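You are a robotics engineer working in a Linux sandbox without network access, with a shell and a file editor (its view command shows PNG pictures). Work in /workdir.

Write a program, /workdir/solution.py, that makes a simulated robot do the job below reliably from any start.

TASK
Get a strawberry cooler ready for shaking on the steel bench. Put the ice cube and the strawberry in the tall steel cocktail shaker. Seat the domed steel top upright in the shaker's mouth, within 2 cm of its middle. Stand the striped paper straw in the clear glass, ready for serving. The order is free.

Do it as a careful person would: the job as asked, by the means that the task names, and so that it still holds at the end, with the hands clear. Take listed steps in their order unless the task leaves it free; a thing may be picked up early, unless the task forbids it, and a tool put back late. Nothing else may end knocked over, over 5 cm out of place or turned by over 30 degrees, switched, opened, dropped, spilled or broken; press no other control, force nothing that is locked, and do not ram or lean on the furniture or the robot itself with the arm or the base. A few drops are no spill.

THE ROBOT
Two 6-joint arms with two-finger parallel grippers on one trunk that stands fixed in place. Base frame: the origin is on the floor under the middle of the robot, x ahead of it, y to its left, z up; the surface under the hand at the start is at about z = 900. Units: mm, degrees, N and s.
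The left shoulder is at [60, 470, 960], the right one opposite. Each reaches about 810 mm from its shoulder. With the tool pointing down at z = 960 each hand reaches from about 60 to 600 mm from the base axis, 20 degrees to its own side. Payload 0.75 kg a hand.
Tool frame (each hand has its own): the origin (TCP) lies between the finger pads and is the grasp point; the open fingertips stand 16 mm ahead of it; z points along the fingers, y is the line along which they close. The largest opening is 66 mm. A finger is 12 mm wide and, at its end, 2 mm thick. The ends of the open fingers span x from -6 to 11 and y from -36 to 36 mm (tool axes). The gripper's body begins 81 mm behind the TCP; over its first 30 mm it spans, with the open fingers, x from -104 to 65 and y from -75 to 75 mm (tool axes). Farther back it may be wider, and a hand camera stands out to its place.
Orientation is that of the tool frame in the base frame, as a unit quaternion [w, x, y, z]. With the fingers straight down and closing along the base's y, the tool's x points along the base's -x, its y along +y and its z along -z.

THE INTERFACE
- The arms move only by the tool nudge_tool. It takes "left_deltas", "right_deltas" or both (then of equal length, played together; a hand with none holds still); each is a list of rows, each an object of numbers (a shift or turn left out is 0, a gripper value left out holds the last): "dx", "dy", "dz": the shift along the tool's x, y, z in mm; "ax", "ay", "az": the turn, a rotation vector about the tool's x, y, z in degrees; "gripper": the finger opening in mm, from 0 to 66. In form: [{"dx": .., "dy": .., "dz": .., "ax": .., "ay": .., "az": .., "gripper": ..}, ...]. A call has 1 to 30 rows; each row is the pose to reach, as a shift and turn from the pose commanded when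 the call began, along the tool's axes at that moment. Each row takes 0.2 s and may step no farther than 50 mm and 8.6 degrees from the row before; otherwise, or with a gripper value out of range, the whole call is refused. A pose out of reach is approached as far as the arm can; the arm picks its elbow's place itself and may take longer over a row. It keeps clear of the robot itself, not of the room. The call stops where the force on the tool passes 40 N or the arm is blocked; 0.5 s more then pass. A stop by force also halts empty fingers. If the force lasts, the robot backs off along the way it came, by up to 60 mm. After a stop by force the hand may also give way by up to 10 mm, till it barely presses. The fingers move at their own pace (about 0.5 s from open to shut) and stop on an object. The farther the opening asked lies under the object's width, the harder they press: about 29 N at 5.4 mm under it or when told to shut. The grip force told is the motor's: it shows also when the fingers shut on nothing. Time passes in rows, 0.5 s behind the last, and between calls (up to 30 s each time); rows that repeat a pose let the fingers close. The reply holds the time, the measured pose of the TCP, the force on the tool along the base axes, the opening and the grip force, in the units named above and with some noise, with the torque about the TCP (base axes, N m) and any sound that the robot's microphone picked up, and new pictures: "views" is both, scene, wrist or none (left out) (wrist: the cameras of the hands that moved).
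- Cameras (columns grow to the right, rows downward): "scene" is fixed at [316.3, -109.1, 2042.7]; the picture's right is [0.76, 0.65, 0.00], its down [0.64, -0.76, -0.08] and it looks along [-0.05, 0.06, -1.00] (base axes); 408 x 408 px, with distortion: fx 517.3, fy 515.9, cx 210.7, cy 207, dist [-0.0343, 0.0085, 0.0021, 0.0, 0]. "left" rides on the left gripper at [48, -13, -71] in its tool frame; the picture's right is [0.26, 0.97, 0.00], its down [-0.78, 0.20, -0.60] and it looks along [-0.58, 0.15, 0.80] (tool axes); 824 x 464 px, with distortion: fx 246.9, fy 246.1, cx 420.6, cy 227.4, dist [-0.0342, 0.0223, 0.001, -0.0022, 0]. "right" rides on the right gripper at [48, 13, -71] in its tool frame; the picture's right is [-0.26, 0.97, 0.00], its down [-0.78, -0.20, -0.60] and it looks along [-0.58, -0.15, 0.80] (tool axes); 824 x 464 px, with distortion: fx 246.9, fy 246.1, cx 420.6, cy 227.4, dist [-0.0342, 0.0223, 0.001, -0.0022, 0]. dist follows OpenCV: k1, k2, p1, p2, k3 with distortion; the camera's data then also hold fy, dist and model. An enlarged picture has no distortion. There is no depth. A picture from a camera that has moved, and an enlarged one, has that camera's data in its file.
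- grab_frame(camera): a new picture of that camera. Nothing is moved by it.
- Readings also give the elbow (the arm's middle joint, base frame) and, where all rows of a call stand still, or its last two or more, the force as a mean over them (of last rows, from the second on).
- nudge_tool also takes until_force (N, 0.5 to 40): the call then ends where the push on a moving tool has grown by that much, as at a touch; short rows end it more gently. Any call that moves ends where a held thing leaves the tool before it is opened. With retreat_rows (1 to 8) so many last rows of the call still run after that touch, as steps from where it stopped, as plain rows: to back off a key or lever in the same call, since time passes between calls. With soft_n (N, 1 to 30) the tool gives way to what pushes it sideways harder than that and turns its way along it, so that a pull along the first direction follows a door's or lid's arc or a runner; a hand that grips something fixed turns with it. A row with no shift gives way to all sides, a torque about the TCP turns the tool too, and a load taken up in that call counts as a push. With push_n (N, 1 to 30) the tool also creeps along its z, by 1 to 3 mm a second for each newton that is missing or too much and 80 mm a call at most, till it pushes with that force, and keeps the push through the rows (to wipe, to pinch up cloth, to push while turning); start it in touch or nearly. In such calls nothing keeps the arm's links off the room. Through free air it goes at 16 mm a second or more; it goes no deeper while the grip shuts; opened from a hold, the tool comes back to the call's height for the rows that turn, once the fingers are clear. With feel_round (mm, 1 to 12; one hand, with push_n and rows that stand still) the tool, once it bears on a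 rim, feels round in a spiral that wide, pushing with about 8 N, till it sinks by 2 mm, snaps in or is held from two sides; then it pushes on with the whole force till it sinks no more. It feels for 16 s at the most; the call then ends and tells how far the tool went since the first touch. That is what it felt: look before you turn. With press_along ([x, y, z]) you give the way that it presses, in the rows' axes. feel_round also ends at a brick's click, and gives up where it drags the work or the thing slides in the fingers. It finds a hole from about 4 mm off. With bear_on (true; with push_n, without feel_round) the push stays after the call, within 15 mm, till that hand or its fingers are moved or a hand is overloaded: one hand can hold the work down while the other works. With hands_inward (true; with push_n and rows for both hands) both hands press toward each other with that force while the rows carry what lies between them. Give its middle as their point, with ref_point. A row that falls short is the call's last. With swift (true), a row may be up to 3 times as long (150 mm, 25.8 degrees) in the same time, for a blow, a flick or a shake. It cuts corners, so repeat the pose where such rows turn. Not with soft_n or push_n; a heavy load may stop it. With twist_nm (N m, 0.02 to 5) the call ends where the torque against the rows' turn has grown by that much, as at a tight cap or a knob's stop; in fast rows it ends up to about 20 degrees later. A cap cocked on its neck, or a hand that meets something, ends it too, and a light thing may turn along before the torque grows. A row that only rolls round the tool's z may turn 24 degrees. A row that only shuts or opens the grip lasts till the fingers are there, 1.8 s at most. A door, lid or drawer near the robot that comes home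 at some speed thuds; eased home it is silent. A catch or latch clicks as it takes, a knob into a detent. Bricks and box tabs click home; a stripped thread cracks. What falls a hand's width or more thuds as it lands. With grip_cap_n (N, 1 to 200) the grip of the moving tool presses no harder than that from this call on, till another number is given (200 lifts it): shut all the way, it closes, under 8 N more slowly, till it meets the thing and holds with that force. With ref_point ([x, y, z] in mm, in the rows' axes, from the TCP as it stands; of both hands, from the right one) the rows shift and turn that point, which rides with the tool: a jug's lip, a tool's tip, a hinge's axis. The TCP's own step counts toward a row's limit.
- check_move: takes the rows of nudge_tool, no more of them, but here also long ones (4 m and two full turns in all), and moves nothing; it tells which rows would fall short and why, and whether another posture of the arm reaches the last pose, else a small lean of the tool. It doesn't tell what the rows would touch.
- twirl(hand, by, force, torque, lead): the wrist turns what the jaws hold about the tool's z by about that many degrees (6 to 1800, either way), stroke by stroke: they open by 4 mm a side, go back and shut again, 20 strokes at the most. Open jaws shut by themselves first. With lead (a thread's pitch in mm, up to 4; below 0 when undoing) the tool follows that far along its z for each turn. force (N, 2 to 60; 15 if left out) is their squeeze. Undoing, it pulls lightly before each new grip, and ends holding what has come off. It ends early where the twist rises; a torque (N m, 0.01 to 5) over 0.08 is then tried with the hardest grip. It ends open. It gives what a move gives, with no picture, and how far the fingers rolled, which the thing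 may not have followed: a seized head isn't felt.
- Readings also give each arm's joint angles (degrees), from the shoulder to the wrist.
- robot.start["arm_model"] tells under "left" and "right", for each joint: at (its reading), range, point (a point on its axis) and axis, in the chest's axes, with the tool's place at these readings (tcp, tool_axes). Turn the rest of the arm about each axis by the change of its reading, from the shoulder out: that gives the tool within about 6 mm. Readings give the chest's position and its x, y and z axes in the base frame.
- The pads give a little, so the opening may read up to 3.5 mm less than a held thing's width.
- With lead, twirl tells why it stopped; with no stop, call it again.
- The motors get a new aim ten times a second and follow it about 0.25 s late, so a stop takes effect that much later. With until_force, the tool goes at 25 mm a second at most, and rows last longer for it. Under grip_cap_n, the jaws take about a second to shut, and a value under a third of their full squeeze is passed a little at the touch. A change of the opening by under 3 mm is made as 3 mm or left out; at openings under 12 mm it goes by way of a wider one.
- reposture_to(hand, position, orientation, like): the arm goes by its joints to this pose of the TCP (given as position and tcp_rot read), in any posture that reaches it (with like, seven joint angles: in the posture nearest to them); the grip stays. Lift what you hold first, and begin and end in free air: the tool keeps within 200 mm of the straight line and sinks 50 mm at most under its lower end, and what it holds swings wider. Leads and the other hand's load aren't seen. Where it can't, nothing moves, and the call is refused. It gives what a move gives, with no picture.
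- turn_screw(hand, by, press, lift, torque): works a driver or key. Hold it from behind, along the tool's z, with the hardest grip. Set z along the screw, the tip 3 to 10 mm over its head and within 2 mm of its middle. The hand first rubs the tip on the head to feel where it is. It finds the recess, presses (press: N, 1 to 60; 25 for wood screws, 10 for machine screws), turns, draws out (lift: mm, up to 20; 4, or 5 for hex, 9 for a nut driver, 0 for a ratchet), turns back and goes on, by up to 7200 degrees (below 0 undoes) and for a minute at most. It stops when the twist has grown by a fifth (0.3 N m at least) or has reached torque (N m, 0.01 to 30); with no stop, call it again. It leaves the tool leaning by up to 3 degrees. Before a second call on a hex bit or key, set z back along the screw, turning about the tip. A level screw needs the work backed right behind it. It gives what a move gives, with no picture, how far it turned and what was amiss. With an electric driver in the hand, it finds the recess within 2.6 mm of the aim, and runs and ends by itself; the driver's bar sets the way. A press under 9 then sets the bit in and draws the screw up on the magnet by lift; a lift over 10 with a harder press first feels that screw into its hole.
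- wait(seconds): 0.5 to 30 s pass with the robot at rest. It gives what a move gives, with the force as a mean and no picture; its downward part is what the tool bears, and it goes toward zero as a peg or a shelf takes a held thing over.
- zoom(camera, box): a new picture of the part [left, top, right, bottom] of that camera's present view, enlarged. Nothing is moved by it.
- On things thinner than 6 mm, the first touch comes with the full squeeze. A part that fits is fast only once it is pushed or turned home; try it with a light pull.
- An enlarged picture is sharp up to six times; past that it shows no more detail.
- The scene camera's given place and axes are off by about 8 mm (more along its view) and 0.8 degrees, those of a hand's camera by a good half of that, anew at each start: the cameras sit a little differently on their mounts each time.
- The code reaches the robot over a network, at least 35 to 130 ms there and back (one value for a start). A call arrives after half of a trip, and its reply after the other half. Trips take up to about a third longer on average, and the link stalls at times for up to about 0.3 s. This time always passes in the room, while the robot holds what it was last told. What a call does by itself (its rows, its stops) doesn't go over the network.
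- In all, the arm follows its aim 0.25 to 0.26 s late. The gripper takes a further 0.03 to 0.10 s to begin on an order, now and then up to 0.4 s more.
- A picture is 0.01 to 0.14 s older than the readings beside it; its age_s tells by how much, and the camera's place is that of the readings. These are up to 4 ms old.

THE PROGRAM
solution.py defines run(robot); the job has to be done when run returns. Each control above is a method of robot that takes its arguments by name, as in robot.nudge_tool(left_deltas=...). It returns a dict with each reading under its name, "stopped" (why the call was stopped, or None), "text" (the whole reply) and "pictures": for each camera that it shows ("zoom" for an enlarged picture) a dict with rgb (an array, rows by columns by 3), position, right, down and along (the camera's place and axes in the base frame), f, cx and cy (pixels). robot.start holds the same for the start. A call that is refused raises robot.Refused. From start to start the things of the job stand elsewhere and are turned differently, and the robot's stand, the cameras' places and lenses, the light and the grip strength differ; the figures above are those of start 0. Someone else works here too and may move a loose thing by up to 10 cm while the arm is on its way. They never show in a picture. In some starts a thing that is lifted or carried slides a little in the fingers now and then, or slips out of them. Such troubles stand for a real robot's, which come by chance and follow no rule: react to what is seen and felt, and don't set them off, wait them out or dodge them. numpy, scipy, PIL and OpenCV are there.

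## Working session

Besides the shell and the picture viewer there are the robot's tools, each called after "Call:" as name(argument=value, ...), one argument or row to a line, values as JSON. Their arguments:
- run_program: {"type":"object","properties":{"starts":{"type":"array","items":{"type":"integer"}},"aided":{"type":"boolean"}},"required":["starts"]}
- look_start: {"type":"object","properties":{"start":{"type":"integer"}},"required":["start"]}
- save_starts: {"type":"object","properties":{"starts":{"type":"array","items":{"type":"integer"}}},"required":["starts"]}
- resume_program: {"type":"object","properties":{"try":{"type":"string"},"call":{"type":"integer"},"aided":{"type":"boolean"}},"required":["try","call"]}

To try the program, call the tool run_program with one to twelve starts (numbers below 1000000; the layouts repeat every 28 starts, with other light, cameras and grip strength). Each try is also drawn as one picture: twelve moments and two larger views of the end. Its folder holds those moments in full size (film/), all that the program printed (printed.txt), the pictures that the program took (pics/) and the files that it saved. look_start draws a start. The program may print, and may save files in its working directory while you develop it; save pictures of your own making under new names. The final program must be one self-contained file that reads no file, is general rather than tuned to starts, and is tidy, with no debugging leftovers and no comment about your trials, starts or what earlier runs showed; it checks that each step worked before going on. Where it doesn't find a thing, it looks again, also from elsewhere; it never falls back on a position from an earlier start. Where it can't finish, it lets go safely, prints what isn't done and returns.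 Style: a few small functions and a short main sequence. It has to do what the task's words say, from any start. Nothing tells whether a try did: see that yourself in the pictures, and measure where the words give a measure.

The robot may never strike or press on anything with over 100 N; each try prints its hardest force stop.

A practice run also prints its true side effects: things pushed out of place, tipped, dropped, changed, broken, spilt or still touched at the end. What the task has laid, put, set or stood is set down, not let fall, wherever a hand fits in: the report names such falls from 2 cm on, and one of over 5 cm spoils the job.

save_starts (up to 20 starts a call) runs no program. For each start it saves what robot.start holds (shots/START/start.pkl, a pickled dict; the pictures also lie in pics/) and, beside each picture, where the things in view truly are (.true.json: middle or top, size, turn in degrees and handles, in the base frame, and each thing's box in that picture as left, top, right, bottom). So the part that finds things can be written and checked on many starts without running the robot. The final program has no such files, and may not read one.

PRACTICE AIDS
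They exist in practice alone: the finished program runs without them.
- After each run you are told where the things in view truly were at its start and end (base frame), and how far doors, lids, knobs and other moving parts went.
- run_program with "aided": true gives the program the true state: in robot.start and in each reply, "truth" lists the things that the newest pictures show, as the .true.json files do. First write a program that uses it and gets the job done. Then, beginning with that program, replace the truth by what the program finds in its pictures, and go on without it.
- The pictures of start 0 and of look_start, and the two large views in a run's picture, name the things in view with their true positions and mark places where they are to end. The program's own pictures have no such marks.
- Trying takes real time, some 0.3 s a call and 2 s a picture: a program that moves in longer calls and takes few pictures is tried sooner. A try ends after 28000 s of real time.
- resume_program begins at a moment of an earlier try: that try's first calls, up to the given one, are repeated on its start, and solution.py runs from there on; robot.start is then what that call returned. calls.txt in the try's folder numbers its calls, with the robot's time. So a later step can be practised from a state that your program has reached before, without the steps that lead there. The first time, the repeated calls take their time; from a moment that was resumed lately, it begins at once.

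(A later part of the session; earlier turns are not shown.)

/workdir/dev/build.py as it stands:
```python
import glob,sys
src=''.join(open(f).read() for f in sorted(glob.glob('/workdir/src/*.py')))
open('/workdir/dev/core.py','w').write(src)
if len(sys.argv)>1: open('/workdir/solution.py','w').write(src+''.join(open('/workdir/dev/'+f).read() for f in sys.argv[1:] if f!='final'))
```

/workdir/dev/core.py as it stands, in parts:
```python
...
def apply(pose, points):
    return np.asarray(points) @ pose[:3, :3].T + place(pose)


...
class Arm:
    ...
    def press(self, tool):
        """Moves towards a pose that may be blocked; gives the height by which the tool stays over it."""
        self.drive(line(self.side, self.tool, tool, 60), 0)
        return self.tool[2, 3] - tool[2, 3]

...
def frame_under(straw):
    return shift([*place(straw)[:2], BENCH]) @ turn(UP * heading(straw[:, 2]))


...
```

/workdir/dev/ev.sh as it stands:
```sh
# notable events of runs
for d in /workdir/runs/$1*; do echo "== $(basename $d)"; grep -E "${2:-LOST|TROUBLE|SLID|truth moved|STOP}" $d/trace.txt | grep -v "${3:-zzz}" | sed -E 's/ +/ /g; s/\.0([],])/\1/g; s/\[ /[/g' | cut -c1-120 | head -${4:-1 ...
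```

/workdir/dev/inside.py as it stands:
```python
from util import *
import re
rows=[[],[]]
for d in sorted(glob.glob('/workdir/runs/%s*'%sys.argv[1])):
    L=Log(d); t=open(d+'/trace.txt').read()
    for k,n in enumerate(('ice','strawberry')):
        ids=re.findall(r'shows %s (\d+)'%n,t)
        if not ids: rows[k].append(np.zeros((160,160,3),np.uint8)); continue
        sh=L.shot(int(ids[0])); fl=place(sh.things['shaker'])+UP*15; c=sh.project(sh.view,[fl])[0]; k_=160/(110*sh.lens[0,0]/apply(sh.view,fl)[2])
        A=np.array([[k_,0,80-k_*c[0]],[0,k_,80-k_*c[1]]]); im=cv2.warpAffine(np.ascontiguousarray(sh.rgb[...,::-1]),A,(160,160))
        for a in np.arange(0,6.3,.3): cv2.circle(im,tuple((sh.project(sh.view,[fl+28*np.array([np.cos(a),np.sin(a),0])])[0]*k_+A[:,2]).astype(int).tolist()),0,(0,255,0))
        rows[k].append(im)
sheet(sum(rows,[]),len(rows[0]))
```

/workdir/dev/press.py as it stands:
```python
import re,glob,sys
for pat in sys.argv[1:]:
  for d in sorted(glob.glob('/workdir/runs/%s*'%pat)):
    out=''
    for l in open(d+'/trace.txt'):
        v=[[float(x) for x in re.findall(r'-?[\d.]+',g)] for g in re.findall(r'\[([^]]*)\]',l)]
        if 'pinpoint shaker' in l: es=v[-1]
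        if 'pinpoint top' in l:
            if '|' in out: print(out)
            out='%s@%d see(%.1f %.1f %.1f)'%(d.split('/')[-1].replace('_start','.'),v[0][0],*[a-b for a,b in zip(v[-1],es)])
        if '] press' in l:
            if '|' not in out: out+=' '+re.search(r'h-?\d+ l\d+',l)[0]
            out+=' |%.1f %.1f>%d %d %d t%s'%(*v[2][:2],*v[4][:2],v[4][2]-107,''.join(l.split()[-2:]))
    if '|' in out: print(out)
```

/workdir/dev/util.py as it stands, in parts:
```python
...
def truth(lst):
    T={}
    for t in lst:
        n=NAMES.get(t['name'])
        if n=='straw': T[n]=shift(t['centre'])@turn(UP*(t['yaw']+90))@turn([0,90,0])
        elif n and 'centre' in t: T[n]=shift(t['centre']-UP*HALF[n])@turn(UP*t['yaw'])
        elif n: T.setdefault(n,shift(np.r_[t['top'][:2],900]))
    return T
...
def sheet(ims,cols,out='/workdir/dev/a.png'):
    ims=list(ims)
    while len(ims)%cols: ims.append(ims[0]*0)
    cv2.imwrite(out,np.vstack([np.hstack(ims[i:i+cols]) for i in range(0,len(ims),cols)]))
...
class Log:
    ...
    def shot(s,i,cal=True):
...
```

```bash
cd /workdir && sed -i "s/r'-?\[\\\\d.\]+'/r'-?\\\\d[\\\\d.]*'/" dev/press.py; python3 dev/press.py 026 037 | tail -n +3| cut -c1-215
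```

```text
026.11@113 see(0.9 -0.2 0.8) h48 l60 |-0.5 0.4>-2 0 12 t10 |-0.6 0.1>-2 0 10 t10 |0.3 0.1>-1 0 6 t10 |0.5 -0.1>-1 0 4 t10 |0.9 0.1>-1 0 1 t10
026.26@164 see(-0.7 -1.6 -0.4) h38 l46 |-0.2 -0.5>1 1 12 t10 |-0.7 -0.9>0 0 10 t10 |0.8 -0.4>0 0 7 t21 |0.4 1.0>0 1 4 t21 |1.7 1.0>1 1 0 t11 |1.6 0.7>1 1 0 t11
026.3@119 see(-0.8 -1.2 1.5) h50 l34 |0.1 -0.4>1 1 10 t00 |0.6 1.2>1 1 5 t11 |-0.3 0.2>0 0 0 t00 |-0.2 -0.1>0 0 0 t00 |1.8 1.3>2 1 0 t11 |1.6 1.2>2 1 0 t11
026.7@119 see(0.1 1.2 1.3) h30 l55 |-0.5 1.3>0 0 8 t10 |-0.5 0.6>0 -1 8 t10 |-0.6 0.2>0 -1 7 t10 |0.6 0.3>0 -1 6 t21 |1.1 0.7>0 0 2 t11 |1.6 1.6>1 0 0 t00
037.10@228 see(0.8 -1.0 0.0) h40 l33 |0.1 0.0>-1 2 10 t10 |0.6 0.3>0 1 6 t11 |0.1 -0.1>0 1 6 t11 |0.8 -0.0>1 1 3 t11 |1.3 1.5>0 2 1 t11
037.12@230 see(-1.1 -0.2 0.9) h59 l34 |0.4 0.5>2 1 13 t10 |0.1 0.1>1 1 10 t10 |1.9 1.6>2 2 8 t12
037.12@254 see(-1.0 -0.2 0.9) h50 l33 |-0.6 0.1>0 1 10 t10 |-0.2 -0.4>0 0 9 t00 |0.2 0.5>1 1 4 t00 |0.9 0.3>1 1 0 t00 |1.3 0.5>2 0 0 t11
037.14@230 see(0.1 -1.2 0.4) h36 l40 |0.3 0.1>1 2 10 t00 |-0.4 0.0>0 2 10 t10 |0.6 2.4>0 3 8 t32 |0.6 -2.0>0 0 1 t10 |1.9 -0.9>1 1 0 t00
037.17@225 see(1.6 -1.0 0.0) h44 l60 |0.4 0.6>-1 2 11 t10 |0.4 -0.3>-1 1 7 t20 |-0.1 -0.6>-1 1 7 t20 |0.1 -0.2>-1 1 4 t20 |0.6 -0.4>-2 0 3 t20 |1.2 0.4>-1 1 1 t10
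037.22@238 see(-1.0 0.8 -0.6) h28 l60 |-0.1 -0.9>2 -1 11 t20 |0.6 -0.1>2 0 9 t20 |1.0 0.3>2 0 9 t20 |1.7 0.5>3 0 9 t31
037.22@264 see(-0.3 -1.3 0.0) h28 l62 |0.9 -0.6>3 1 15 t30 |-0.3 -0.7>2 1 12 t30 |-0.4 1.5>2 3 10 t31 |-0.1 1.3>2 3 9 t31 |0.5 1.6>2 4 8 t31 |0.9 2.0>2 3 7 t52 |0.1 1.5>1 3 7 t52
037.22@292 see(-0.4 -0.9 -0.7) h38 l60 |-0.2 0.4>1 1 10 t20 |0.5 1.0>2 2 10 t21 |0.9 1.1>2 2 9 t21 |1.9 1.1>2 1 6 t43 |1.6 1.3>1 2 2 t22 |1.6 1.5>1 2 2 t21
037.5@255 see(0.6 0.0 0.7) h44 l39 |-0.3 0.3>-1 1 12 t10 |0.5 -0.2>0 0 9 t10 |1.1 -0.2>1 1 4 t00 |1.3 -0.1>0 1 0 t00 |1.9 0.6>1 0 0 t00
037.8@239 see(0.6 0.5 0.9) h29 l35 |0.7 -0.8>0 -1 10 t10 |0.2 -1.0>0 -1 9 t20 |2.7 -0.0>2 -1 9 t20 |3.2 0.2>3 -1 9 t30 |3.1 -0.2>2 0 8 t31 |3.0 -0.2>2 0 8 t31 |2.6 -0.4>1 -1 7 t41
```

```bash
cd /workdir
cat > dev/t.py <<'E'
from util import *
import collections
R=collections.defaultdict(list)
for d in sorted(glob.glob('/workdir/runs/037*')+glob.glob('/workdir/runs/026*')):
    L=Log(d); F=inv(frame_under(truth(L.L['start']['truth'])['straw'])); seen={}
    for k,kw,r in L.calls[:40]:
        for t in r.get('truth',[]):
            if 'centre' in t: seen.setdefault(t['name'],t)
    for n,t in seen.items(): R[n].append((apply(F,t['centre']),t,F))
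for n,v in R.items():
    c=np.array([x[0] for x in v]); t,F=v[0][1:]; print(n,c.min(0).round(),c.max(0).round(),t['size'],[(k,x) for k,x in t.items() if 'handle' in k])
L=Log('037_start6'); ims=[L.shot(i).rgb[...,::-1] for i in (95,96,98,3)]
sheet([cv2.resize(i,(660,372),interpolation=cv2.INTER_AREA) for i in ims],2); print(apply(inv(L.L['frame']),[582,-358,946]))
E
python3 dev/t.py
```

```text
ice cube [ -47. -313.   12.] [ 66. -37.  12.] [24.0, 24.0, 24.0] []
cocktail shaker [  71. -183.   71.] [149. -64.  71.] [84.0, 82.0, 142.0] []
hulled strawberry [ -36. -187.   16.] [86. 43. 16.] [31.0, 31.0, 32.0] []
shaker top [   2. -386.   46.] [ 145. -208.   46.] [86.0, 84.0, 93.0] [('handles', [[447.0, -336.0, 977.0]])]
paper straw [-0. -0.  4.] [0. 0. 4.] [8.0, 8.0, 200.0] []
probe thermometer [111. 394.   9.] [117. 396.   9.] [34.0, 220.0, 18.0] []Traceback (most recent call last):
  File "/workdir/dev/t.py", line 11, in <module>
    c=np.array([x[0] for x in v]); t,F=v[0][1:]; print(n,c.min(0).round(),c.max(0).round(),t['size'],[(k,x) for k,x in t.items() if 'handle' in k])
                                                                                           ~^^^^^^^^
KeyError: 'size'
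```

```bash
cd /workdir && wc src/*.py && cat src/a_geometry.py src/b_vision.py
```

```text
  166  1132  7396 src/a_geometry.py
  222  1525 12122 src/b_vision.py
   43   247  2094 src/c_calib.py
  175   964  8161 src/d_arm.py
  236  1289 11431 src/e_bench.py
  328  1720 13764 src/f_steps.py
 1170  6877 54968 total
"""Gets a strawberry cooler ready for shaking.

Both hands first look over the bench. That finds the things and calibrates the arms and cameras.
Then the ice and the strawberry go into the shaker, its top is seated and the straw is stood in
the glass. Poses are 4 x 4 matrices in the base frame; units are mm, degrees and N.
"""
from functools import partial
from itertools import chain, product

import cv2
import numpy as np
from numpy.linalg import inv, norm
from scipy.optimize import least_squares
from scipy.spatial.distance import cdist
from scipy.spatial.transform import Rotation

BENCH = 900.0
WORK_AREA = (180, 360)
UP = np.array([0.0, 0.0, 1.0])
SIDES = {'left': 1, 'right': -1}

# Round things as (height, radius) along their axis, and the sharp circles that show on them.
PROFILES = {
    'straw': [(-100, 0), (-100, 4), (100, 4), (100, 0)],
    'strawberry': [(0, 0), (0, 9), (3, 13), (8, 15.1), (13, 14), (20, 11.4), (27, 7.4), (32, 2.5), (32, 0)],
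    'shaker': [(0, 0), (0, 30), (142, 42), (142, 0)],
    'top': [(0, 0), (0, 39), (10, 40), (10, 42.5), (15, 42.5), (26, 39), (38, 33), (53, 21),
            (60, 21), (60, 23), (88, 22), (93, 18), (93, 0)],
    'glass': [(0, 0), (0, 29), (98, 37.5), (98, 0)],
}
HEIGHTS = {'straw': 0, 'strawberry': 32, 'ice': 24, 'shaker': 142, 'top': 93, 'glass': 98}
RADII = {'straw': 4, 'strawberry': 16, 'ice': 16, 'shaker': 42, 'top': 43, 'glass': 38}
# The things as obstacles: the radius at the upper end, and how much it grows for each millimetre down.
CONES = {'straw': (4, 0), 'strawberry': (7, 0.4), 'ice': (16, 0), 'shaker': (42, -0.085), 'top': (23, 0.27), 'glass': (38, -0.085)}
WIDTHS = {'straw': (4, 10), 'strawberry': (20, 35), 'ice': (19, 35), 'top': (38, 50)}
CIRCLES = {
    'straw': [(band + edge, 4) for band in range(-84, 85, 24) for edge in (-4.8, 4.8)],
    'strawberry': [],
    'shaker': [(142, 41.5)],
    'top': [(10, 42.5), (15, 42.5), (60, 23)],
    'glass': [(98, 36.7)],
}
# How far the top sinks into the mouth, how far over its foot it is held, and the straw how far from its middle.
PLUG, CAP, STRAW_GRIP = 10, 76, 86
ICE_HALF, ICE_ROUNDING = 11.8, 4.5
SURE = {'straw': 0.55, 'strawberry': 0.6, 'ice': 0.62, 'shaker': 0.45, 'top': 0.38, 'glass': 0.42}
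YAWS = {'ice': range(0, 90, 15), 'straw': range(-90, 90, 2)}
# How far a pose may differ from its guess: shifts along and turns about the base axes.
ON_BENCH = (20, 20, 0.5, 0.3, 0.3, 20)
IN_PLACE = (3, 3, 0.5, 0.3, 0.3, 10)
ANYHOW = (20, 20, 20, 5, 5, 20)
# How far the six joint readings, and the place and axes of a hand's camera, may be off.
ARM_SPREAD = (1, 1, 1, 2.5, 2.5, 2.5, 6, 6, 8, 0.45, 0.45, 0.45)
# Corners of one finger in the tool frame, with the jaws shut.
FINGER_HULL = np.array([(-1, 0, 16), (11, 0, 16), (-24, 24, -37), (18, 21, -25), (18, 45, -50),
                        (-28, 6, -53), (26, 6, -53), (-28, 6, -100), (-28, 45, -100), (26, 6, -75)])
# Points on one half of the hand, for keeping it clear of things.
FINGER = np.linspace([(-1, 2, 16), (11, 2, 16)], [(-27, 31, -53), (25, 31, -53)], 13).reshape(-1, 3)
BODY = np.array([*product((-22, 22), (38, 76), (-76, -101)), *product((-118, -75), (0, 27), (-97, -138)),
                 *product((65,), (0, 30), (-74, -96)), *product((-35, 35), (0, 35), (-150, -200, -235))])
# Places in the tool frame: between the fingertips, between the pads, and the camera.
TIPS, PADS, CAMERA = np.array([(4.5, 0, 8), (3, 0, 3), (48, 0, -71)])
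JOINT_RANGE = np.array([(-170, -100, 42, -170, 10, -172), (170, 68, 175, 170, 125, 172)])
JOINT_PLAY = np.array([0.35, 0, 0.85, 0.3, 0.45, 0.4])
# How far the edge of the bench lies before the straw's first place.
EDGE = 68
# The near lower right corners of the room that the appliances take up, seen from the straw's first place.
APPLIANCES = ((165, 10, 310), (222, -900, 300))
# Where the left hand looks from: place as seen from the straw, heading, lean and roll. The right mirrors it.
LOOKOUTS = ((0, 140, 70, 10, 0, 0), (-140, 120, 0, -60, 55, -40), (30, 290, 0, -100, 55, -40),
            (-110, 40, 0, 15, 35, 30), (-60, 180, 10, -40, 15, 0), (-30, 100, 0, -40, 55, 90),
            (40, 170, 10, 30, 45, 150), (20, 40, 10, -90, 45, -150))


class Trouble(Exception):
    """A step did not go as planned."""


# ---------------------------------------------------------------- geometry

def shift(offset):
    pose = np.tile(np.eye(4), np.shape(offset)[:-1] + (1, 1))
    pose[..., :3, 3] = offset
    return pose


def turn(vector):
    pose = np.tile(np.eye(4), np.shape(vector)[:-1] + (1, 1))
    pose[..., :3, :3] = Rotation.from_rotvec(vector, degrees=True).as_matrix()
    return pose


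def step_to_pose(step):
    return shift(step[:3]) @ turn(step[3:])


def pose_to_step(pose):
    return np.r_[pose[:3, 3], Rotation.from_matrix(pose[:3, :3]).as_rotvec(degrees=True)]


def place(pose):
    return pose[:3, 3]


def nudged(pose, step):
    """A pose shifted along the base axes and turned about them on the spot."""
    return shift(place(pose)) @ step_to_pose(step) @ shift(-place(pose)) @ pose


def apply(pose, points):
    return np.asarray(points) @ pose[:3, :3].T + place(pose)


def middle(name, pose):
    return apply(pose, UP * HEIGHTS[name] / 2)


def unit(vectors):
    return vectors / (norm(vectors, axis=-1, keepdims=True) + 1e-9)


def heading(vector):
    return np.degrees(np.arctan2(vector[1], vector[0]))


def angle_between(first, second):
    return np.degrees(np.arctan2(norm(np.cross(first, second)), first @ second))


def grid(*spans):
    """All combinations of the values from -half to half, for each (half, step)."""
    axes = [np.arange(-half, half + step / 2, step) for half, step in spans]
    return np.stack(np.meshgrid(*axes, indexing='ij'), -1).reshape(-1, len(spans))


def tool_at(point, towards, lean, roll=0.0):
    """The tool at a point, its fingers leaning from straight down towards a heading."""
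    return shift(point) @ turn(UP * towards) @ turn([0, 180 - lean, 0]) @ turn(UP * roll)


def shoulder(side):
    return np.array([60.0, 470.0 * SIDES[side], 960.0])


def links(side, joints):
    """Poses of the elbow and the tool at these six joint angles."""
    spin = -SIDES[side] * UP
    base, upper, fore, roll, pitch, twist = turn(np.array([spin, (0, 1, 0), (0, 1, 0), spin, (0, 1, 0), spin])
                                                 * np.asarray(joints)[:, None])
    elbow = shift(shoulder(side)) @ base @ upper @ shift([60, 0, 300]) @ fore
    return elbow, elbow @ shift(UP * 300) @ roll @ pitch @ twist @ shift(UP * 199.8)


def joints_for(side, tool):
    """The joint angles that give a tool pose, or None where it is out of reach."""
    wrist = apply(tool, UP * -199.8) - shoulder(side)
    out, span, upper = norm(wrist[:2]), norm(wrist), np.hypot(60, 300)
    if not 50 < span < upper + 300:
        return None
    rise = np.arctan2(out, wrist[2]) - np.arccos((upper ** 2 + span ** 2 - 300 ** 2) / (2 * upper * span))
    fore = np.degrees(np.arctan2(out - upper * np.sin(rise), wrist[2] - upper * np.cos(rise)))
    rise = np.degrees(rise - np.arctan2(60, 300))
    hand = (turn(UP * heading(wrist)) @ turn([0, fore, 0])).T @ tool
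    spin = -SIDES[side]
    return np.array([spin * heading(wrist), rise, fore - rise, spin * heading(hand[:, 2]),
                     np.degrees(np.arccos(np.clip(hand[2, 2], -1, 1))), spin * heading(hand[2] * [-1, 1, 0, 0])])


# ---------------------------------------------------------------- outlines

def round_lines(name, eye):
    """The silhouette and the sharp circles of a round thing, as rows of points."""
    z, r = np.transpose(PROFILES[name])
    dz, dr = np.diff(z), np.diff(r)
    graze = np.arccos(np.clip((r[1:] * dz + dr * (eye[2] - z[1:])) / (norm(eye[:2]) * dz + 1e-9), -1, 1))
    knots = np.column_stack([z.repeat(2)[1:-1], r.repeat(2)[1:-1], graze.repeat(2)])
    pieces = [(a, b) for a, b in zip(knots, knots[1:]) if np.sin((a[2] + b[2]) / 2) > 1e-6]
    pieces = np.array(pieces + [((*circle, 0), (*circle, np.pi)) for circle in CIRCLES[name]])
    pieces = np.concatenate([pieces, pieces * [1, 1, -1]])
    z, r, angle = np.linspace(pieces[:, 0], pieces[:, 1], 25).T
    angle += np.radians(heading(eye))
    return np.stack([r * np.cos(angle), r * np.sin(angle), z], -1)


def cube_lines(eye):
    """The silhouette of the ice cube, whose edges are rounded."""
    core, lines = ICE_HALF - ICE_ROUNDING, []
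    for axis, first, second in product(range(3), (-1, 1), (-1, 1)):
        along, a, b = np.roll(np.eye(3), axis, 0) * [[1], [first], [second]]
        view = eye - UP * ICE_HALF - (core + ICE_ROUNDING / 2) * (a + b)
        if (view @ a) * (view @ b) < 0:
            centre = core * (a + b) + ICE_ROUNDING * unit(a * abs(view @ b) + b * abs(view @ a))
            lines.append(np.linspace(centre - core * along, centre + core * along, 25))
    return np.array(lines) + UP * ICE_HALF


def outline(shot, name, seen, count):
    """Evenly spread visible edge points of a thing at a pose in the camera's frame, with their normals."""
    eye = place(inv(seen))
    lines = cube_lines(eye) if name == 'ice' else round_lines(name, eye)
    points, steps = lines[:, :-1].reshape(-1, 3), np.diff(lines, axis=1).reshape(-1, 3)
    points = points + steps / 2
    rays = unit(eye - points)
    lengths = norm(np.cross(steps, rays), axis=1)
    if name in PROFILES:
        probes = points + np.geomspace(1.5, 100, 9)[:, None, None] * rays
        radii = np.interp(probes[..., 2], *np.transpose(PROFILES[name]))
        lengths *= (norm(probes[..., :2], axis=-1) > radii - 0.3).all(0)
    chosen = np.searchsorted(lengths.cumsum(), (np.arange(count) + 0.5) / count * lengths.sum())
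    points, steps = points[chosen], steps[chosen]
    along = unit(shot.project(seen, points + steps / 2) - shot.project(seen, points))
    return points, along[:, ::-1] * [1, -1]


# ---------------------------------------------------------------- pictures

class Shot:
    """A picture without its distortion, its edges and colours, and the camera that took it."""

    def __init__(self, picture, side=None, joints=None, opening=None):
        self.side, self.joints, self.opening = side, joints, opening
        camera = shift(picture['position'])
        camera[:3, :3] = Rotation.from_matrix(np.transpose([picture[k] for k in ('right', 'down', 'along')])).as_matrix()
        self.view = inv(camera)
        self.mount = inv(links(side, joints)[1]) @ camera if side else None
        self.lens = np.array([[picture['f'], 0, picture['cx']],
                              [0, picture.get('fy', picture['f']), picture['cy']], [0, 0, 1]])
        rgb = np.dstack([picture['rgb'], np.ones(picture['rgb'].shape[:2])]).astype(np.float32)
        rgb = cv2.undistort(rgb, self.lens, np.array(picture.get('dist', np.zeros(5)), float))
        self.frame = cv2.erode(np.uint8(rgb[..., 3] > 0.99), np.ones((7, 7)))
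        self.clear = self.frame.copy()
        self.colour = colour = cv2.GaussianBlur(np.log(rgb[..., :3] + 40), (0, 0), 0.9)
        self.light = colour.mean(2)
        self.tints = {'strawberry': np.clip(colour @ np.float32([5, -8, 3]) - 1.5, 0, 2),
                      'ice': colour @ np.float32([-22, 7, 15])}
        gx, gy = cv2.Sobel(colour, -1, 1, 0) / 8, cv2.Sobel(colour, -1, 0, 1) / 8
        self.edges = np.dstack([(gx * gx - gy * gy).mean(2), (2 * gx * gy).mean(2), (gx * gx + gy * gy).mean(2)])
        self.grain = max(4 * np.percentile(self.edges[..., 2][self.frame > 0], 25), 0.004 ** 2)
        self.blurred = {}

    def view_with(self, errors):
        """From base to camera frame, given the offsets of the arm's joints and the camera's mounting error."""
        return inv(links(self.side, self.joints + errors[:6])[1] @ self.mount @ step_to_pose(errors[6:]))

    def correct(self, errors):
        self.view, self.clear = self.view_with(errors), self.frame.copy()
        for sign in (-1, 1):
            self.hide(inv(self.mount @ step_to_pose(errors[6:])), (FINGER_HULL + [0, self.opening / 2, 0]) * [1, sign, 1])
        return self

    def project(self, seen, points):
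        """Pixels of points for one pose, or for many poses, in the camera's frame."""
        rays = np.tensordot(self.lens @ seen[..., :3, :], np.c_[points, np.ones(len(points))].T, 1)
        return np.moveaxis(rays[..., :2, :] / np.maximum(rays[..., 2:, :], 1), -2, -1)

    def hide(self, seen, points):
        """Marks what lies behind a convex body as not seen."""
        hull = cv2.convexHull(np.int32(self.project(seen, points).clip(-20000, 20000)))
        cv2.fillConvexPoly(self.clear, hull, 0)
        cv2.polylines(self.clear, [hull], True, 0, 7)

    def edge_field(self, blur):
        """Edge directions as doubled angles, with strong and faint edges counting nearly alike."""
        if blur not in self.blurred:
            field = self.edges[..., :2] / (self.edges[..., 2:] + np.float32(2 * self.grain))
            self.blurred[blur] = cv2.GaussianBlur(field, (0, 0), blur) * np.hypot(1, blur / 2).item()
        return self.blurred[blur]


def sample(image, pixels, how=cv2.INTER_LINEAR):
    return cv2.remap(image, np.float32(pixels[..., 0]), np.float32(pixels[..., 1]), how)


def doubled(normals):
    return np.c_[normals[:, 0] ** 2 - normals[:, 1] ** 2, 2 * normals.prod(1)]


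def likeness(shot, name, poses, step):
    """How much the picture looks like the thing at each of many poses, a step apart."""
    seen = shot.view @ poses
    typical = seen[len(seen) // 2]
    if typical[2, 3] < 30:
        return np.zeros(len(seen))
    if name == 'straw':
        facing = RADII[name] * unit(inv(seen)[:, :3, 3] * [1, 1, 0])
        pixels = shot.project(seen @ shift(facing), np.outer(np.arange(-120, 121, 12), UP))
        light = sample(shot.light, pixels)
        bands = ((np.minimum(light[:, :-1:2], light[:, 2::2]) - light[:, 1::2]) / 0.4).clip(-1, 1)
        bands *= sample(shot.clear, pixels)[:, 1::2]
        return bands[:, 1:-1].mean(1) - bands[:, [0, -1]].clip(0).mean(1) / 2
    points, normals = outline(shot, name, typical, int(120 / step))
    pixels = shot.project(seen, points)
    blur = int(np.clip(0.5 * step * shot.lens[0, 0] / typical[2, 3], 1, 5))
    votes = np.einsum('nkc,kc->nk', sample(shot.edge_field(blur), pixels), np.float32(doubled(normals)))
    if name in shot.tints:
        outward = 0.2 * (pixels - pixels.mean(1, keepdims=True))
        contrast = sample(shot.tints[name], pixels - outward) - sample(shot.tints[name], pixels + outward)
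        votes = 0.25 * votes + 0.75 * contrast.clip(-1, 1)
    return (votes * sample(shot.clear, pixels)).mean(1)


class Match:
    """The edges of a picture that lie within some millimetres of a thing's outline."""

    def __init__(self, shot, name, seen, reach):
        self.scale = np.clip(shot.lens[0, 0] / max(seen[2, 3], 1), 1, 5)
        points, normals = outline(shot, name, seen, int(80 * self.scale))
        pixels = shot.project(seen, points)
        reach = max(reach * self.scale, 1)
        offsets = np.arange(-np.ceil(reach) - 1, np.ceil(reach) + 2)
        edges = sample(shot.edges, pixels[:, None] + offsets[:, None] * normals[:, None], cv2.INTER_CUBIC)
        power = np.einsum('kmc,kc->km', edges[..., :2], doubled(normals)).clip(1e-9)
        before, here, after = power[:, :-2], power[:, 1:-1], power[:, 2:]
        peaks = offsets[1:-1] + (after - before) / (4 * here - 2 * before - 2 * after + 1e-12)
        good = (here >= np.maximum(before, after)) & (here > shot.grain) & (here > 0.7 * edges[:, 1:-1, 2])
        merit = good * (np.abs(peaks) <= reach) * here ** 0.2 / (1 + (peaks / reach) ** 2)
        visible = sample(shot.clear, pixels[None])[0] > 0
        found = visible & merit.any(1)
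        self.shot, self.name, self.points, self.normals = shot, name, points[found], normals[found]
        self.pixels = (pixels + np.take_along_axis(peaks, merit.argmax(1)[:, None], 1) * normals)[found]
        self.visible, self.found = visible.mean(), found.mean()

    def misfit(self, seen):
        gaps = ((self.shot.project(seen, self.points) - self.pixels) * self.normals).sum(1)
        return gaps / self.scale ** 0.5


def solve(matches, poses, spread, start):
    """The parameters whose poses fit the matches best, with outliers counting little."""
    def misfit(x):
        seen = poses(x)
        gaps = np.concatenate([match.misfit(seen[match.shot, match.name]) for match in matches])
        return np.r_[gaps / (1 + gaps ** 2) ** 0.35, x / spread]
    return least_squares(misfit, start, x_scale=spread, method='lm', ftol=1e-3, xtol=1e-3).x


def refine(poses, spread, start, reaches):
    """Fits parameters to edges; poses(parameters) maps (shot, name) to a pose in that camera's frame."""
    def matches(x, reach):
        return [Match(shot, name, seen, reach) for (shot, name), seen in poses(x).items()]
    for reach in reaches:
        start = solve(matches(start, reach), poses, np.array(spread), start)
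    return start, matches(start, 0.8)


class Sighting:
    """A thing's pose fitted to pictures, and how well they bear it out, from 0 to 1."""

    def __init__(self, name, shots, guess, spread, reaches=(4, 2.5, 1.5, 1)):
        step, matches = refine(lambda x: {(shot, name): shot.view @ nudged(guess, x) for shot in shots},
                               spread, np.zeros(6), reaches)
        self.pose = nudged(guess, step)
        self.visible = sum(match.visible for match in matches)
        evidence = sum(match.found + likeness(match.shot, name, self.pose[None], 2.5)[0] for match in matches)
        self.score = evidence / 2 / max(self.visible, 0.01)
        self.margin = self.score * min(self.visible / 0.7, 1) - SURE[name]


def resting(name, yaw):
    pose = shift(UP * BENCH) @ turn(UP * yaw)
    return pose @ shift(UP * 4) @ turn([0, 90, 0]) if name == 'straw' else pose


def likeliest(name, shots, poses, step):
    votes = sum(likeness(shot, name, poses, step) for shot in shots)
    return votes.max(), poses[votes.argmax()].copy()


def find(name, shots, centre, half, spread=ON_BENCH, taken=()):
    """The best sighting of a thing on the bench within half (x, y) of a centre, off the places taken."""
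    cell = shift(grid((30, 2.5), (30, 2.5), (0, 1)))
    spots = grid((half[0] - 30, 60), (half[1] - 30, 60), (0, 1)) + [*centre[:2], 0]
    peaks = [likeliest(name, shots, cell @ (shift(spot) @ resting(name, yaw)), 2.5)
             for spot in spots for yaw in YAWS.get(name, [0])]
    peaks = sorted((peak for peak in peaks if all(norm(place(peak[1]) - spot) > RADII[name] + radius - 12
                                                  for spot, radius in taken)), key=lambda peak: -peak[0])
    return max((Sighting(name, shots, pose, spread) for votes, pose in peaks[:6]
                if votes >= peaks[0][0] - 0.15 * len(shots)), key=lambda sighting: sighting.margin)


def pinpoint(name, shots, guess, half, rise, tilt):
    """A close sighting of a steel thing near a guess; searching first keeps it off the reflections."""
    for step, share in ((2, 1), (1, 0.4), (0.6, 0.2)):
        moves = shift(grid((half * share, step), (half * share, step), (rise * share, step)))
        guess = likeliest(name, shots, moves @ guess, step)[1]
        turns = turn(grid((tilt * share, step / 2), (tilt * share, step / 2), (0, 1)))
        guess = likeliest(name, shots, guess @ shift(UP * 25) @ turns @ shift(UP * -25), step)[1]
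    return Sighting(name, shots, guess, (5, 5, 5, tilt + 0.2, tilt + 0.2, 1), (1.2, 0.8, 0.6))
```

```bash
cd /workdir && cat src/d_arm.py src/e_bench.py
```

```text
# ---------------------------------------------------------------- arms

def mirrored(points):
    return np.r_[points, points * [1, -1, 1]]


def hand_points(opening):
    return mirrored(np.r_[FINGER + [0, opening / 2, 0], BODY])


def surface(name):
    """Points round a thing, in its own frame."""
    heights = range(-100, 101, 25) if name == 'straw' else (0, HEIGHTS[name])
    return np.array([(RADII[name] * np.cos(angle), RADII[name] * np.sin(angle), height)
                     for angle in np.arange(8) * np.pi / 4 for height in heights])


def lifted(pose, rise):
    return shift(UP * rise) @ pose


def backed(tool, distance):
    return tool @ shift(UP * -distance)


def drawn_in(side, tool, fits=lambda tool: True):
    """The tool drawn towards its shoulder till the arm reaches it with a bent elbow, and it fits."""
    for _ in range(40):
        if norm(apply(tool, UP * -199.8) - shoulder(side)) < 578 and fits(tool):
            break
        tool = shift(10 * unit((shoulder(side) - place(tool)) * [1, 1, 0])) @ tool
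    return tool


def strides(start, end, length, angle):
    step = pose_to_step(inv(start) @ end)
    return max(norm(step[:3]) / length, norm(step[3:]) / angle)


def line(side, start, end, spacing=20):
    """Joint angles along a straight move of the tool; None stands for a pose out of reach."""
    steps = np.linspace(0, pose_to_step(inv(start) @ end), int(strides(start, end, spacing, spacing / 4)) + 2)
    return [joints_for(side, start @ step_to_pose(step)) for step in steps[1:]]


def paced(side, path):
    """A joint path cut into runs of rows that the tool may follow; each run starts and ends gently."""
    tools = [links(side, joints)[1] for joints in path]
    progress = np.cumsum([0] + [strides(*pair, 46, 8) for pair in zip(tools, tools[1:])])
    cuts = np.linspace(0, progress[-1], int(progress[-1] / 16) + 2)
    for begin, end in zip(cuts, cuts[1:]):
        marks = begin + (end - begin) * np.sin(np.linspace(0, np.pi / 2, int(1.6 * (end - begin)) + 5)[1:]) ** 2
        yield np.transpose([np.interp(marks, progress, angles) for angles in np.transpose(path)])


def route(side, start, end, height):
    """Joint angles that take the tool up to a height, swing it across and bring it down."""
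    first, second = (drawn_in(side, lifted(tool, height - tool[2, 3])) if height > tool[2, 3] else tool
                     for tool in (start, end))
    up, across = line(side, start, first), joints_for(side, second)
    if up[-1] is None or across is None:
        return [None]
    return up + list(np.linspace(up[-1], across, int(norm(across - up[-1]) / 3) + 2)) + line(side, second, end)


class Arm:
    """One arm, driven by its true pose: it makes up for joint offsets and for joints that trail."""

    def __init__(self, robot, side):
        self.robot, self.side, self.errors = robot, side, np.zeros(12)
        self.rest = tool_at([250, 400 * SIDES[side], 1170], -15 * SIDES[side], 10)
        self.load, self.held, self.taken_at = None, None, None
        self.note(robot.start)
        self.goal, self.aim, self.lag = self.tool, self.joints, np.zeros((2, 6))

    @property
    def tool(self):
        return links(self.side, self.joints + self.errors[:6])[1]

    def note(self, reply):
        read = shift(reply[self.side + '_position'])
        read[:3, :3] = Rotation.from_quat(np.roll(reply[self.side + '_tcp_rot'], -1)).as_matrix()
        self.joints = joints_for(self.side, read)
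        self.opening, self.squeeze = reply[self.side + '_grip_width'], reply[self.side + '_finger_force']
        self.force = norm(reply[self.side + '_ft_force'])

    def nudge(self, rows, **options):
        """Plays rows; False if a force cut them short."""
        reply = self.robot.nudge_tool(**{self.side + '_deltas': rows}, **options)
        self.note(reply)
        if reply['stopped']:
            self.aim = self.joints
            if 'force' not in reply['stopped']:
                raise Trouble(f'the {self.side} arm {reply["stopped"]}')
        return not reply['stopped']

    def trail(self, joints):
        """How far each joint's aim has to lead while its angle falls (first row) or grows (second row)."""
        wrist = apply(links(self.side, joints)[0], UP * 300) - shoulder(self.side)
        lead = self.lag + [-JOINT_PLAY / 2, JOINT_PLAY / 2]
        lead[0, 1] -= max(0.6, norm(wrist[:2]) / 140 - 0.9)
        return lead

    def send(self, aims):
        for rows in paced(self.side, [self.aim, *aims]):
            frame, self.aim = inv(links(self.side, self.aim)[1]), rows[-1]
            steps = [pose_to_step(frame @ links(self.side, aim)[1]).tolist() for aim in rows]
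            if not self.nudge([dict(zip(('dx', 'dy', 'dz', 'ax', 'ay', 'az'), step)) for step in steps]):
                return False
        return True

    def drive(self, path, learning):
        """Drives through true joint angles and learns from where the joints come to rest; False if stopped."""
        if any(joints is None for joints in path):
            raise Trouble('a pose is out of reach')
        start = goal = turned = self.joints
        aims, growing = [self.aim], np.zeros(6, int)
        for joints in path - self.errors[:6]:
            moving = abs(joints - goal) > 0.04
            turned = np.where(moving & (growing != (joints > goal)), goal, turned)
            growing, goal = np.where(moving, joints > goal, growing), np.where(moving, joints, goal)
            aims.append(np.where(moving, goal + np.choose(growing, self.trail(goal)), aims[-1]))
        arrived = self.send(aims)
        telling = np.array([1 - growing, growing]) * (goal != start) * (turned == start) | (abs(goal - turned) > 4)
        self.lag = self.lag + arrived * telling * np.clip(learning * (goal - self.joints), -0.4, 0.4)
        return arrived

    def follow(self, path):
        """Drives along a path. The joints' friction alone can stop it, so it goes on while that gains ground."""
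        remaining = np.inf
        while not self.drive(path, 0.7):
            gaps = norm(path - self.errors[:6] - self.joints, axis=1)
            if gaps[-1] > remaining - 1:
                raise Trouble(f'the {self.side} arm is blocked')
            path, remaining = path[gaps.argmin():], gaps[-1]

    def move(self, tool, within=np.inf):
        """Moves the tool in a straight line."""
        self.goal = tool
        self.follow(line(self.side, self.tool, tool, 60))
        self.settle(within)

    def settle(self, within):
        """Corrects till the tool is within some millimetres of its last goal."""
        for attempt in range(7):
            if norm((place(self.tool) - place(self.goal)) * [1, 1, 0.6]) < within + attempt ** 2 / 40:
                return
            self.follow(line(self.side, self.tool, self.goal, 60))

    def press(self, tool):
        """Moves towards a pose that may be blocked; gives the height by which the tool stays over it."""
        self.drive(line(self.side, self.tool, tool, 60), 0)
        return self.tool[2, 3] - tool[2, 3]

    def ease_off(self):
        self.send([self.joints + self.trail(self.joints).mean(0)])

    def grip(self, opening, cap=200):
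        self.nudge([{'gripper': float(opening)}] * 3, grip_cap_n=cap)

    def look(self, point=None, radius=None):
        """A picture from this hand's camera, enlarged to a radius round a point if these are given."""
        picture = self.robot.grab_frame(camera=self.side)['pictures'][self.side]
        shot = Shot(picture, self.side, self.joints, self.opening).correct(self.errors)
        if self.load:
            shot.hide(shot.view @ self.tool @ self.held, surface(self.load))
        if point is None:
            return shot
        size = np.array(shot.light.shape[::-1])
        half = size * min(radius * picture['f'] / apply(shot.view, point)[2] / size[1], 0.5)
        centre = shot.project(shot.view, [point])[0].clip(half, size - half)
        reply = self.robot.zoom(camera=self.side, box=np.r_[centre - half, centre + half].astype(int).tolist())
        return Shot(reply['pictures']['zoom'], self.side, self.joints, self.opening).correct(self.errors)


# ---------------------------------------------------------------- the bench

def dislike(gaps):
    """A cost that grows steeply as gaps close."""
    return 100 * np.exp(-np.maximum(gaps, -30) / 6).sum()


def cheapest(options, what):
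    cost, choice = min(options, key=lambda option: option[0], default=(np.inf, None))
    if cost > 600:
        raise Trouble(f'there is no clear way {what}')
    return choice


def frame_under(straw):
    return shift([*place(straw)[:2], BENCH]) @ turn(UP * heading(straw[:, 2]))


class Bench:
    """Where the things are, and the moves and looks that depend on it."""

    def __init__(self, robot):
        self.robot, self.arms = robot, [Arm(robot, 'right'), Arm(robot, 'left')]
        self.things, self.lost, self.closed = {}, set(HEIGHTS), False
        self.frame = shift([300, 0, BENCH])

    @property
    def centre(self):
        return apply(self.frame, [50, -90, 0])

    @property
    def mouth(self):
        return place(self.things['shaker']) * [1, 1, 0] + UP * (BENCH + HEIGHTS['shaker'])

    @property
    def standing(self):
        """The things on the bench, and the top on the shaker once that is closed."""
        if self.closed and 'shaker' in self.things:
            return {**self.things, 'top': shift(self.mouth - UP * PLUG)}
        return self.things

    @property
    def ceiling(self):
        """The height at which the tool passes over everything on the bench."""
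        return BENCH + (290 if self.closed else 220)

    def other(self, arm):
        return self.arms[1 - self.arms.index(arm)]

    def overhang(self, point):
        """How far a point lies beyond the edge of the bench."""
        return -EDGE - apply(inv(self.frame), point)[0]

    def posts(self, skip):
        """The things as upright cones: the middle of the upper end, the radius there and its growth."""
        return np.array([(*apply(pose, UP * height), *CONES[name]) for name, pose in self.standing.items() if name != skip
                         for height in (range(-100, 101, 20) if name == 'straw' else [HEIGHTS[name]])]).reshape(-1, 5)

    def risk(self, arm, opening=None, skip=None):
        """A cost of joint angles that grows as the arm nears things, appliances, the other hand or its limits.

        With an opening it is for planning ahead: the hand is taken as empty and the other one as parked.
        """
        body = hand_points(opening or arm.opening)
        upper = body[:, 2] < -20
        if arm.load and not opening:
            body = np.r_[body, apply(arm.held, surface(arm.load))]
            upper = np.r_[upper, np.ones(len(body) - len(upper), bool)]
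        posts, from_base = self.posts(skip), inv(self.frame)
        neighbour = apply(self.other(arm).rest if opening else self.other(arm).tool, hand_points(66))

        def cost(joints):
            if joints is None:
                return np.inf
            points = apply(links(arm.side, joints)[1], body)
            over = points[:, 2:] - posts[:, 2]
            things = np.maximum(cdist(points[:, :2], posts[:, :2]) - posts[:, 3] + posts[:, 4] * over.clip(max=0), over)
            room = ((APPLIANCES - apply(from_base, points)[:, None]) * [1, 1, -1]).max(2)
            return dislike(np.r_[things.min(0, initial=99), room.min(0), points[upper, 2].min() - BENCH,
                                 cdist(points, neighbour).min() - 40,
                                 1.5 * (joints - JOINT_RANGE[0]), 1.5 * (JOINT_RANGE[1] - joints)])
        return cost

    def travel(self, arm, tool):
        """Moves by the lowest clear route, and over everything while a thing's place is unknown."""
        risk = self.risk(arm)
        paths = {height: route(arm.side, arm.tool, tool, height) for height in np.arange(self.ceiling if self.lost else 920, 1340, 40)}
        arm.follow(cheapest(((np.mean(sorted(map(risk, path))[-4:]) + sum(map(risk, path)) / 20 + height / 100, path)
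                             for height, path in paths.items()), f'for the {arm.side} arm'))

    def park(self, arm):
        if not arm.load and norm(place(arm.tool) - place(arm.rest)) > 40:
            self.travel(arm, arm.rest)

    def look_round(self):
        """Pictures of the bench from well above it, by each free hand in turn and with the hand turned in many ways."""
        for arm, (x, y, z, towards, lean, roll) in product([arm for arm in self.arms if not arm.load], LOOKOUTS):
            self.park(self.other(arm))
            sign = SIDES[arm.side]
            tool = drawn_in(arm.side, tool_at(apply(self.frame, [x, sign * y - 70, z + self.ceiling - BENCH]), sign * towards, lean, sign * roll),
                            lambda tool: apply(inv(self.frame) @ tool, hand_points(66))[:, 0].max() < 125)
            if self.risk(arm)(joints_for(arm.side, tool)) < 200:
                self.travel(arm, tool)
                yield arm.look()

    def find(self, name, shots):
        taken = [(place(pose), RADII[other]) for other, pose in self.things.items() if 'straw' != other != name]
        return find(name, shots, self.centre, WORK_AREA, taken=taken)

    def find_frame(self):
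        """The straw lies across the edge of the bench, so it tells where the bench is."""
        for shot in chain([Shot(self.robot.start['pictures']['scene'])], self.look_round()):
            straw = find('straw', [shot], [400, 0], (210, 180), ANYHOW)
            if straw.margin > 0:
                return frame_under(straw.pose)
        raise Trouble('the straw was not found')

    def survey(self):
        """Finds the things, and with them the errors of the arms and their cameras."""
        self.frame = self.find_frame()
        shots = list(self.look_round())
        errors = rough_errors(shots, self.centre)
        self.correct(shots, errors)
        for name in HEIGHTS:
            sighting = find(name, shots, place(self.frame), (60, 60)) if name == 'straw' else self.find(name, shots)
            self.record(name, sighting, -0.15)
        self.correct(shots, fine_errors(shots, self.things, errors))
        for name, pose in list(self.things.items()):
            self.record(name, Sighting(name, shots, pose, ON_BENCH), -0.05)
        if 'straw' in self.things and norm(place(self.things['straw']) - place(self.frame)) < 35:
            self.frame = frame_under(self.things['straw'])
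        for shot in shots[-4:]:
            self.review(shot)

    def correct(self, shots, errors):
        for arm in self.arms:
            arm.errors = errors_by_side(errors)[arm.side]
        for shot in shots:
            shot.correct(errors_by_side(errors)[shot.side])

    def record(self, name, sighting, margin=0.0):
        if sighting.margin > margin and sighting.visible > 1.6:
            self.things[name] = sighting.pose
            self.lost.discard(name)
        else:
            self.lose(name)

    def lose(self, name):
        self.things.pop(name, None)
        self.lost.add(name)

    def locate(self, *names):
        """Looks all over the bench for the things that are lost, and for the named ones if they are missing."""
        self.lost |= set(names) - set(self.things)
        shots = []
        for shot in self.look_round() if self.lost else ():
            shots.append(shot)
            for name in sorted(self.lost):
                self.record(name, self.find(name, shots[-3:]))
            if not self.lost:
                break
        self.lost.clear()
        for name in set(names) - set(self.things):
            raise Trouble(f'the {name} was not found')

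    def confirm(self, name, shots):
        """A sighting of a thing where it was; if the pictures show that it has gone, it is lost."""
        sighting = Sighting(name, shots, self.things[name], IN_PLACE, (2.5, 1.5, 1))
        if sighting.visible < 0.45 or sighting.score > 0.6 * SURE[name]:
            return sighting
        return self.lose(name)

    def review(self, shot):
        """Checks all things against a picture, the nearest first, as they may hide each other."""
        for name, pose in sorted(self.standing.items(), key=lambda item: norm(place(shot.view @ item[1]))):
            if name in self.things:
                self.confirm(name, [shot])
            shot.hide(shot.view @ pose, surface(name))

    def close_in(self, arm, name, stops, wary):
        """Takes a hand from stop to stop towards a thing, as long as the pictures show it in its place."""
        planned = place(self.things[name])
        for number, stop in enumerate(stops):
            arm.move(shift(place(self.things[name]) - planned) @ stop, 1.3 + len(stops[number + 1:]) ** 2)
            shot = arm.look()
            sighting = self.confirm(name, [shot])
            if wary and number < 2:
                self.review(shot)
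            if self.lost:
                return False
            if sighting.margin > 0:
                self.things[name] = shift((place(sighting.pose) - place(self.things[name])) / 2) @ self.things[name]
        return True

    def approach(self, name, plan, *needed):
        """Brings a hand to a thing by a plan, anew if anything has been moved meanwhile; gives the arm."""
        for attempt in range(5):
            self.locate(name, *needed)
            arm, stops, opening = plan(self, name)
            self.park(self.other(arm))
            self.travel(arm, stops[0])
            if opening:
                arm.grip(opening)
            if self.close_in(arm, name, stops, attempt < 2):
                return arm
        raise Trouble(f'the {name} did not stay in sight')

    def observe(self, arm, point, radius):
        """Enlarged pictures of a place from three sides."""
        risk, shots = self.risk(arm), []
        for aside in (-30, 0, 30):
            views = ((tool_at(point, heading(point - shoulder(arm.side)) + aside + more, lean) @ shift(far * np.array([0.27, 0, -1]) - CAMERA),
                      (more / 5) ** 2 + (lean / 10 - 5.5) ** 2 + far / 50)
                     for more, lean, far in product(range(-30, 31, 5), (35, 45, 55, 65), radius * np.arange(2.8, 5, 0.3)))
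            self.travel(arm, cheapest(((cost + 3 * risk(joints_for(arm.side, tool)), tool) for tool, cost in views), 'to look'))
            shots.append(arm.look(point, radius))
        return shots

    def look_inside(self, arm):
        """The colours on the floor of the shaker, seen from straight above."""
        risk, views = self.risk(arm), []
        outward = unit((self.mouth - shoulder(arm.side)) * [1, 1, 0])
        for aside, lean, roll in product(range(-30, 31, 10), range(-15, 70, 10), range(-180, 180, 20)):
            hand = tool_at(self.mouth, heading(outward) + aside, lean, roll) @ shift(-CAMERA)
            ahead, across = hand[2, :2] / -hand[2, 2]
            if 0.1 < ahead < 2.7 and abs(across) < 1 and not 0.4 < ahead < 5 * abs(across):
                for short, rise in product((10, 25, 40), (110, 140, 170)):
                    tool = shift(UP * rise - short * outward) @ hand
                    views.append((risk(joints_for(arm.side, tool)) + (abs(roll) + abs(aside) + 10 * short) / 50, tool))
        self.travel(arm, cheapest(views, 'to look into the shaker'))
        floor = self.mouth - UP * (HEIGHTS['shaker'] - 15)
        shot = arm.look(floor, 70)
        disc = grid((28, 1), (28, 1), (0, 1))
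        return sample(shot.colour, shot.project(shot.view, floor + disc[norm(disc, axis=1) < 28])[None])[0]
```

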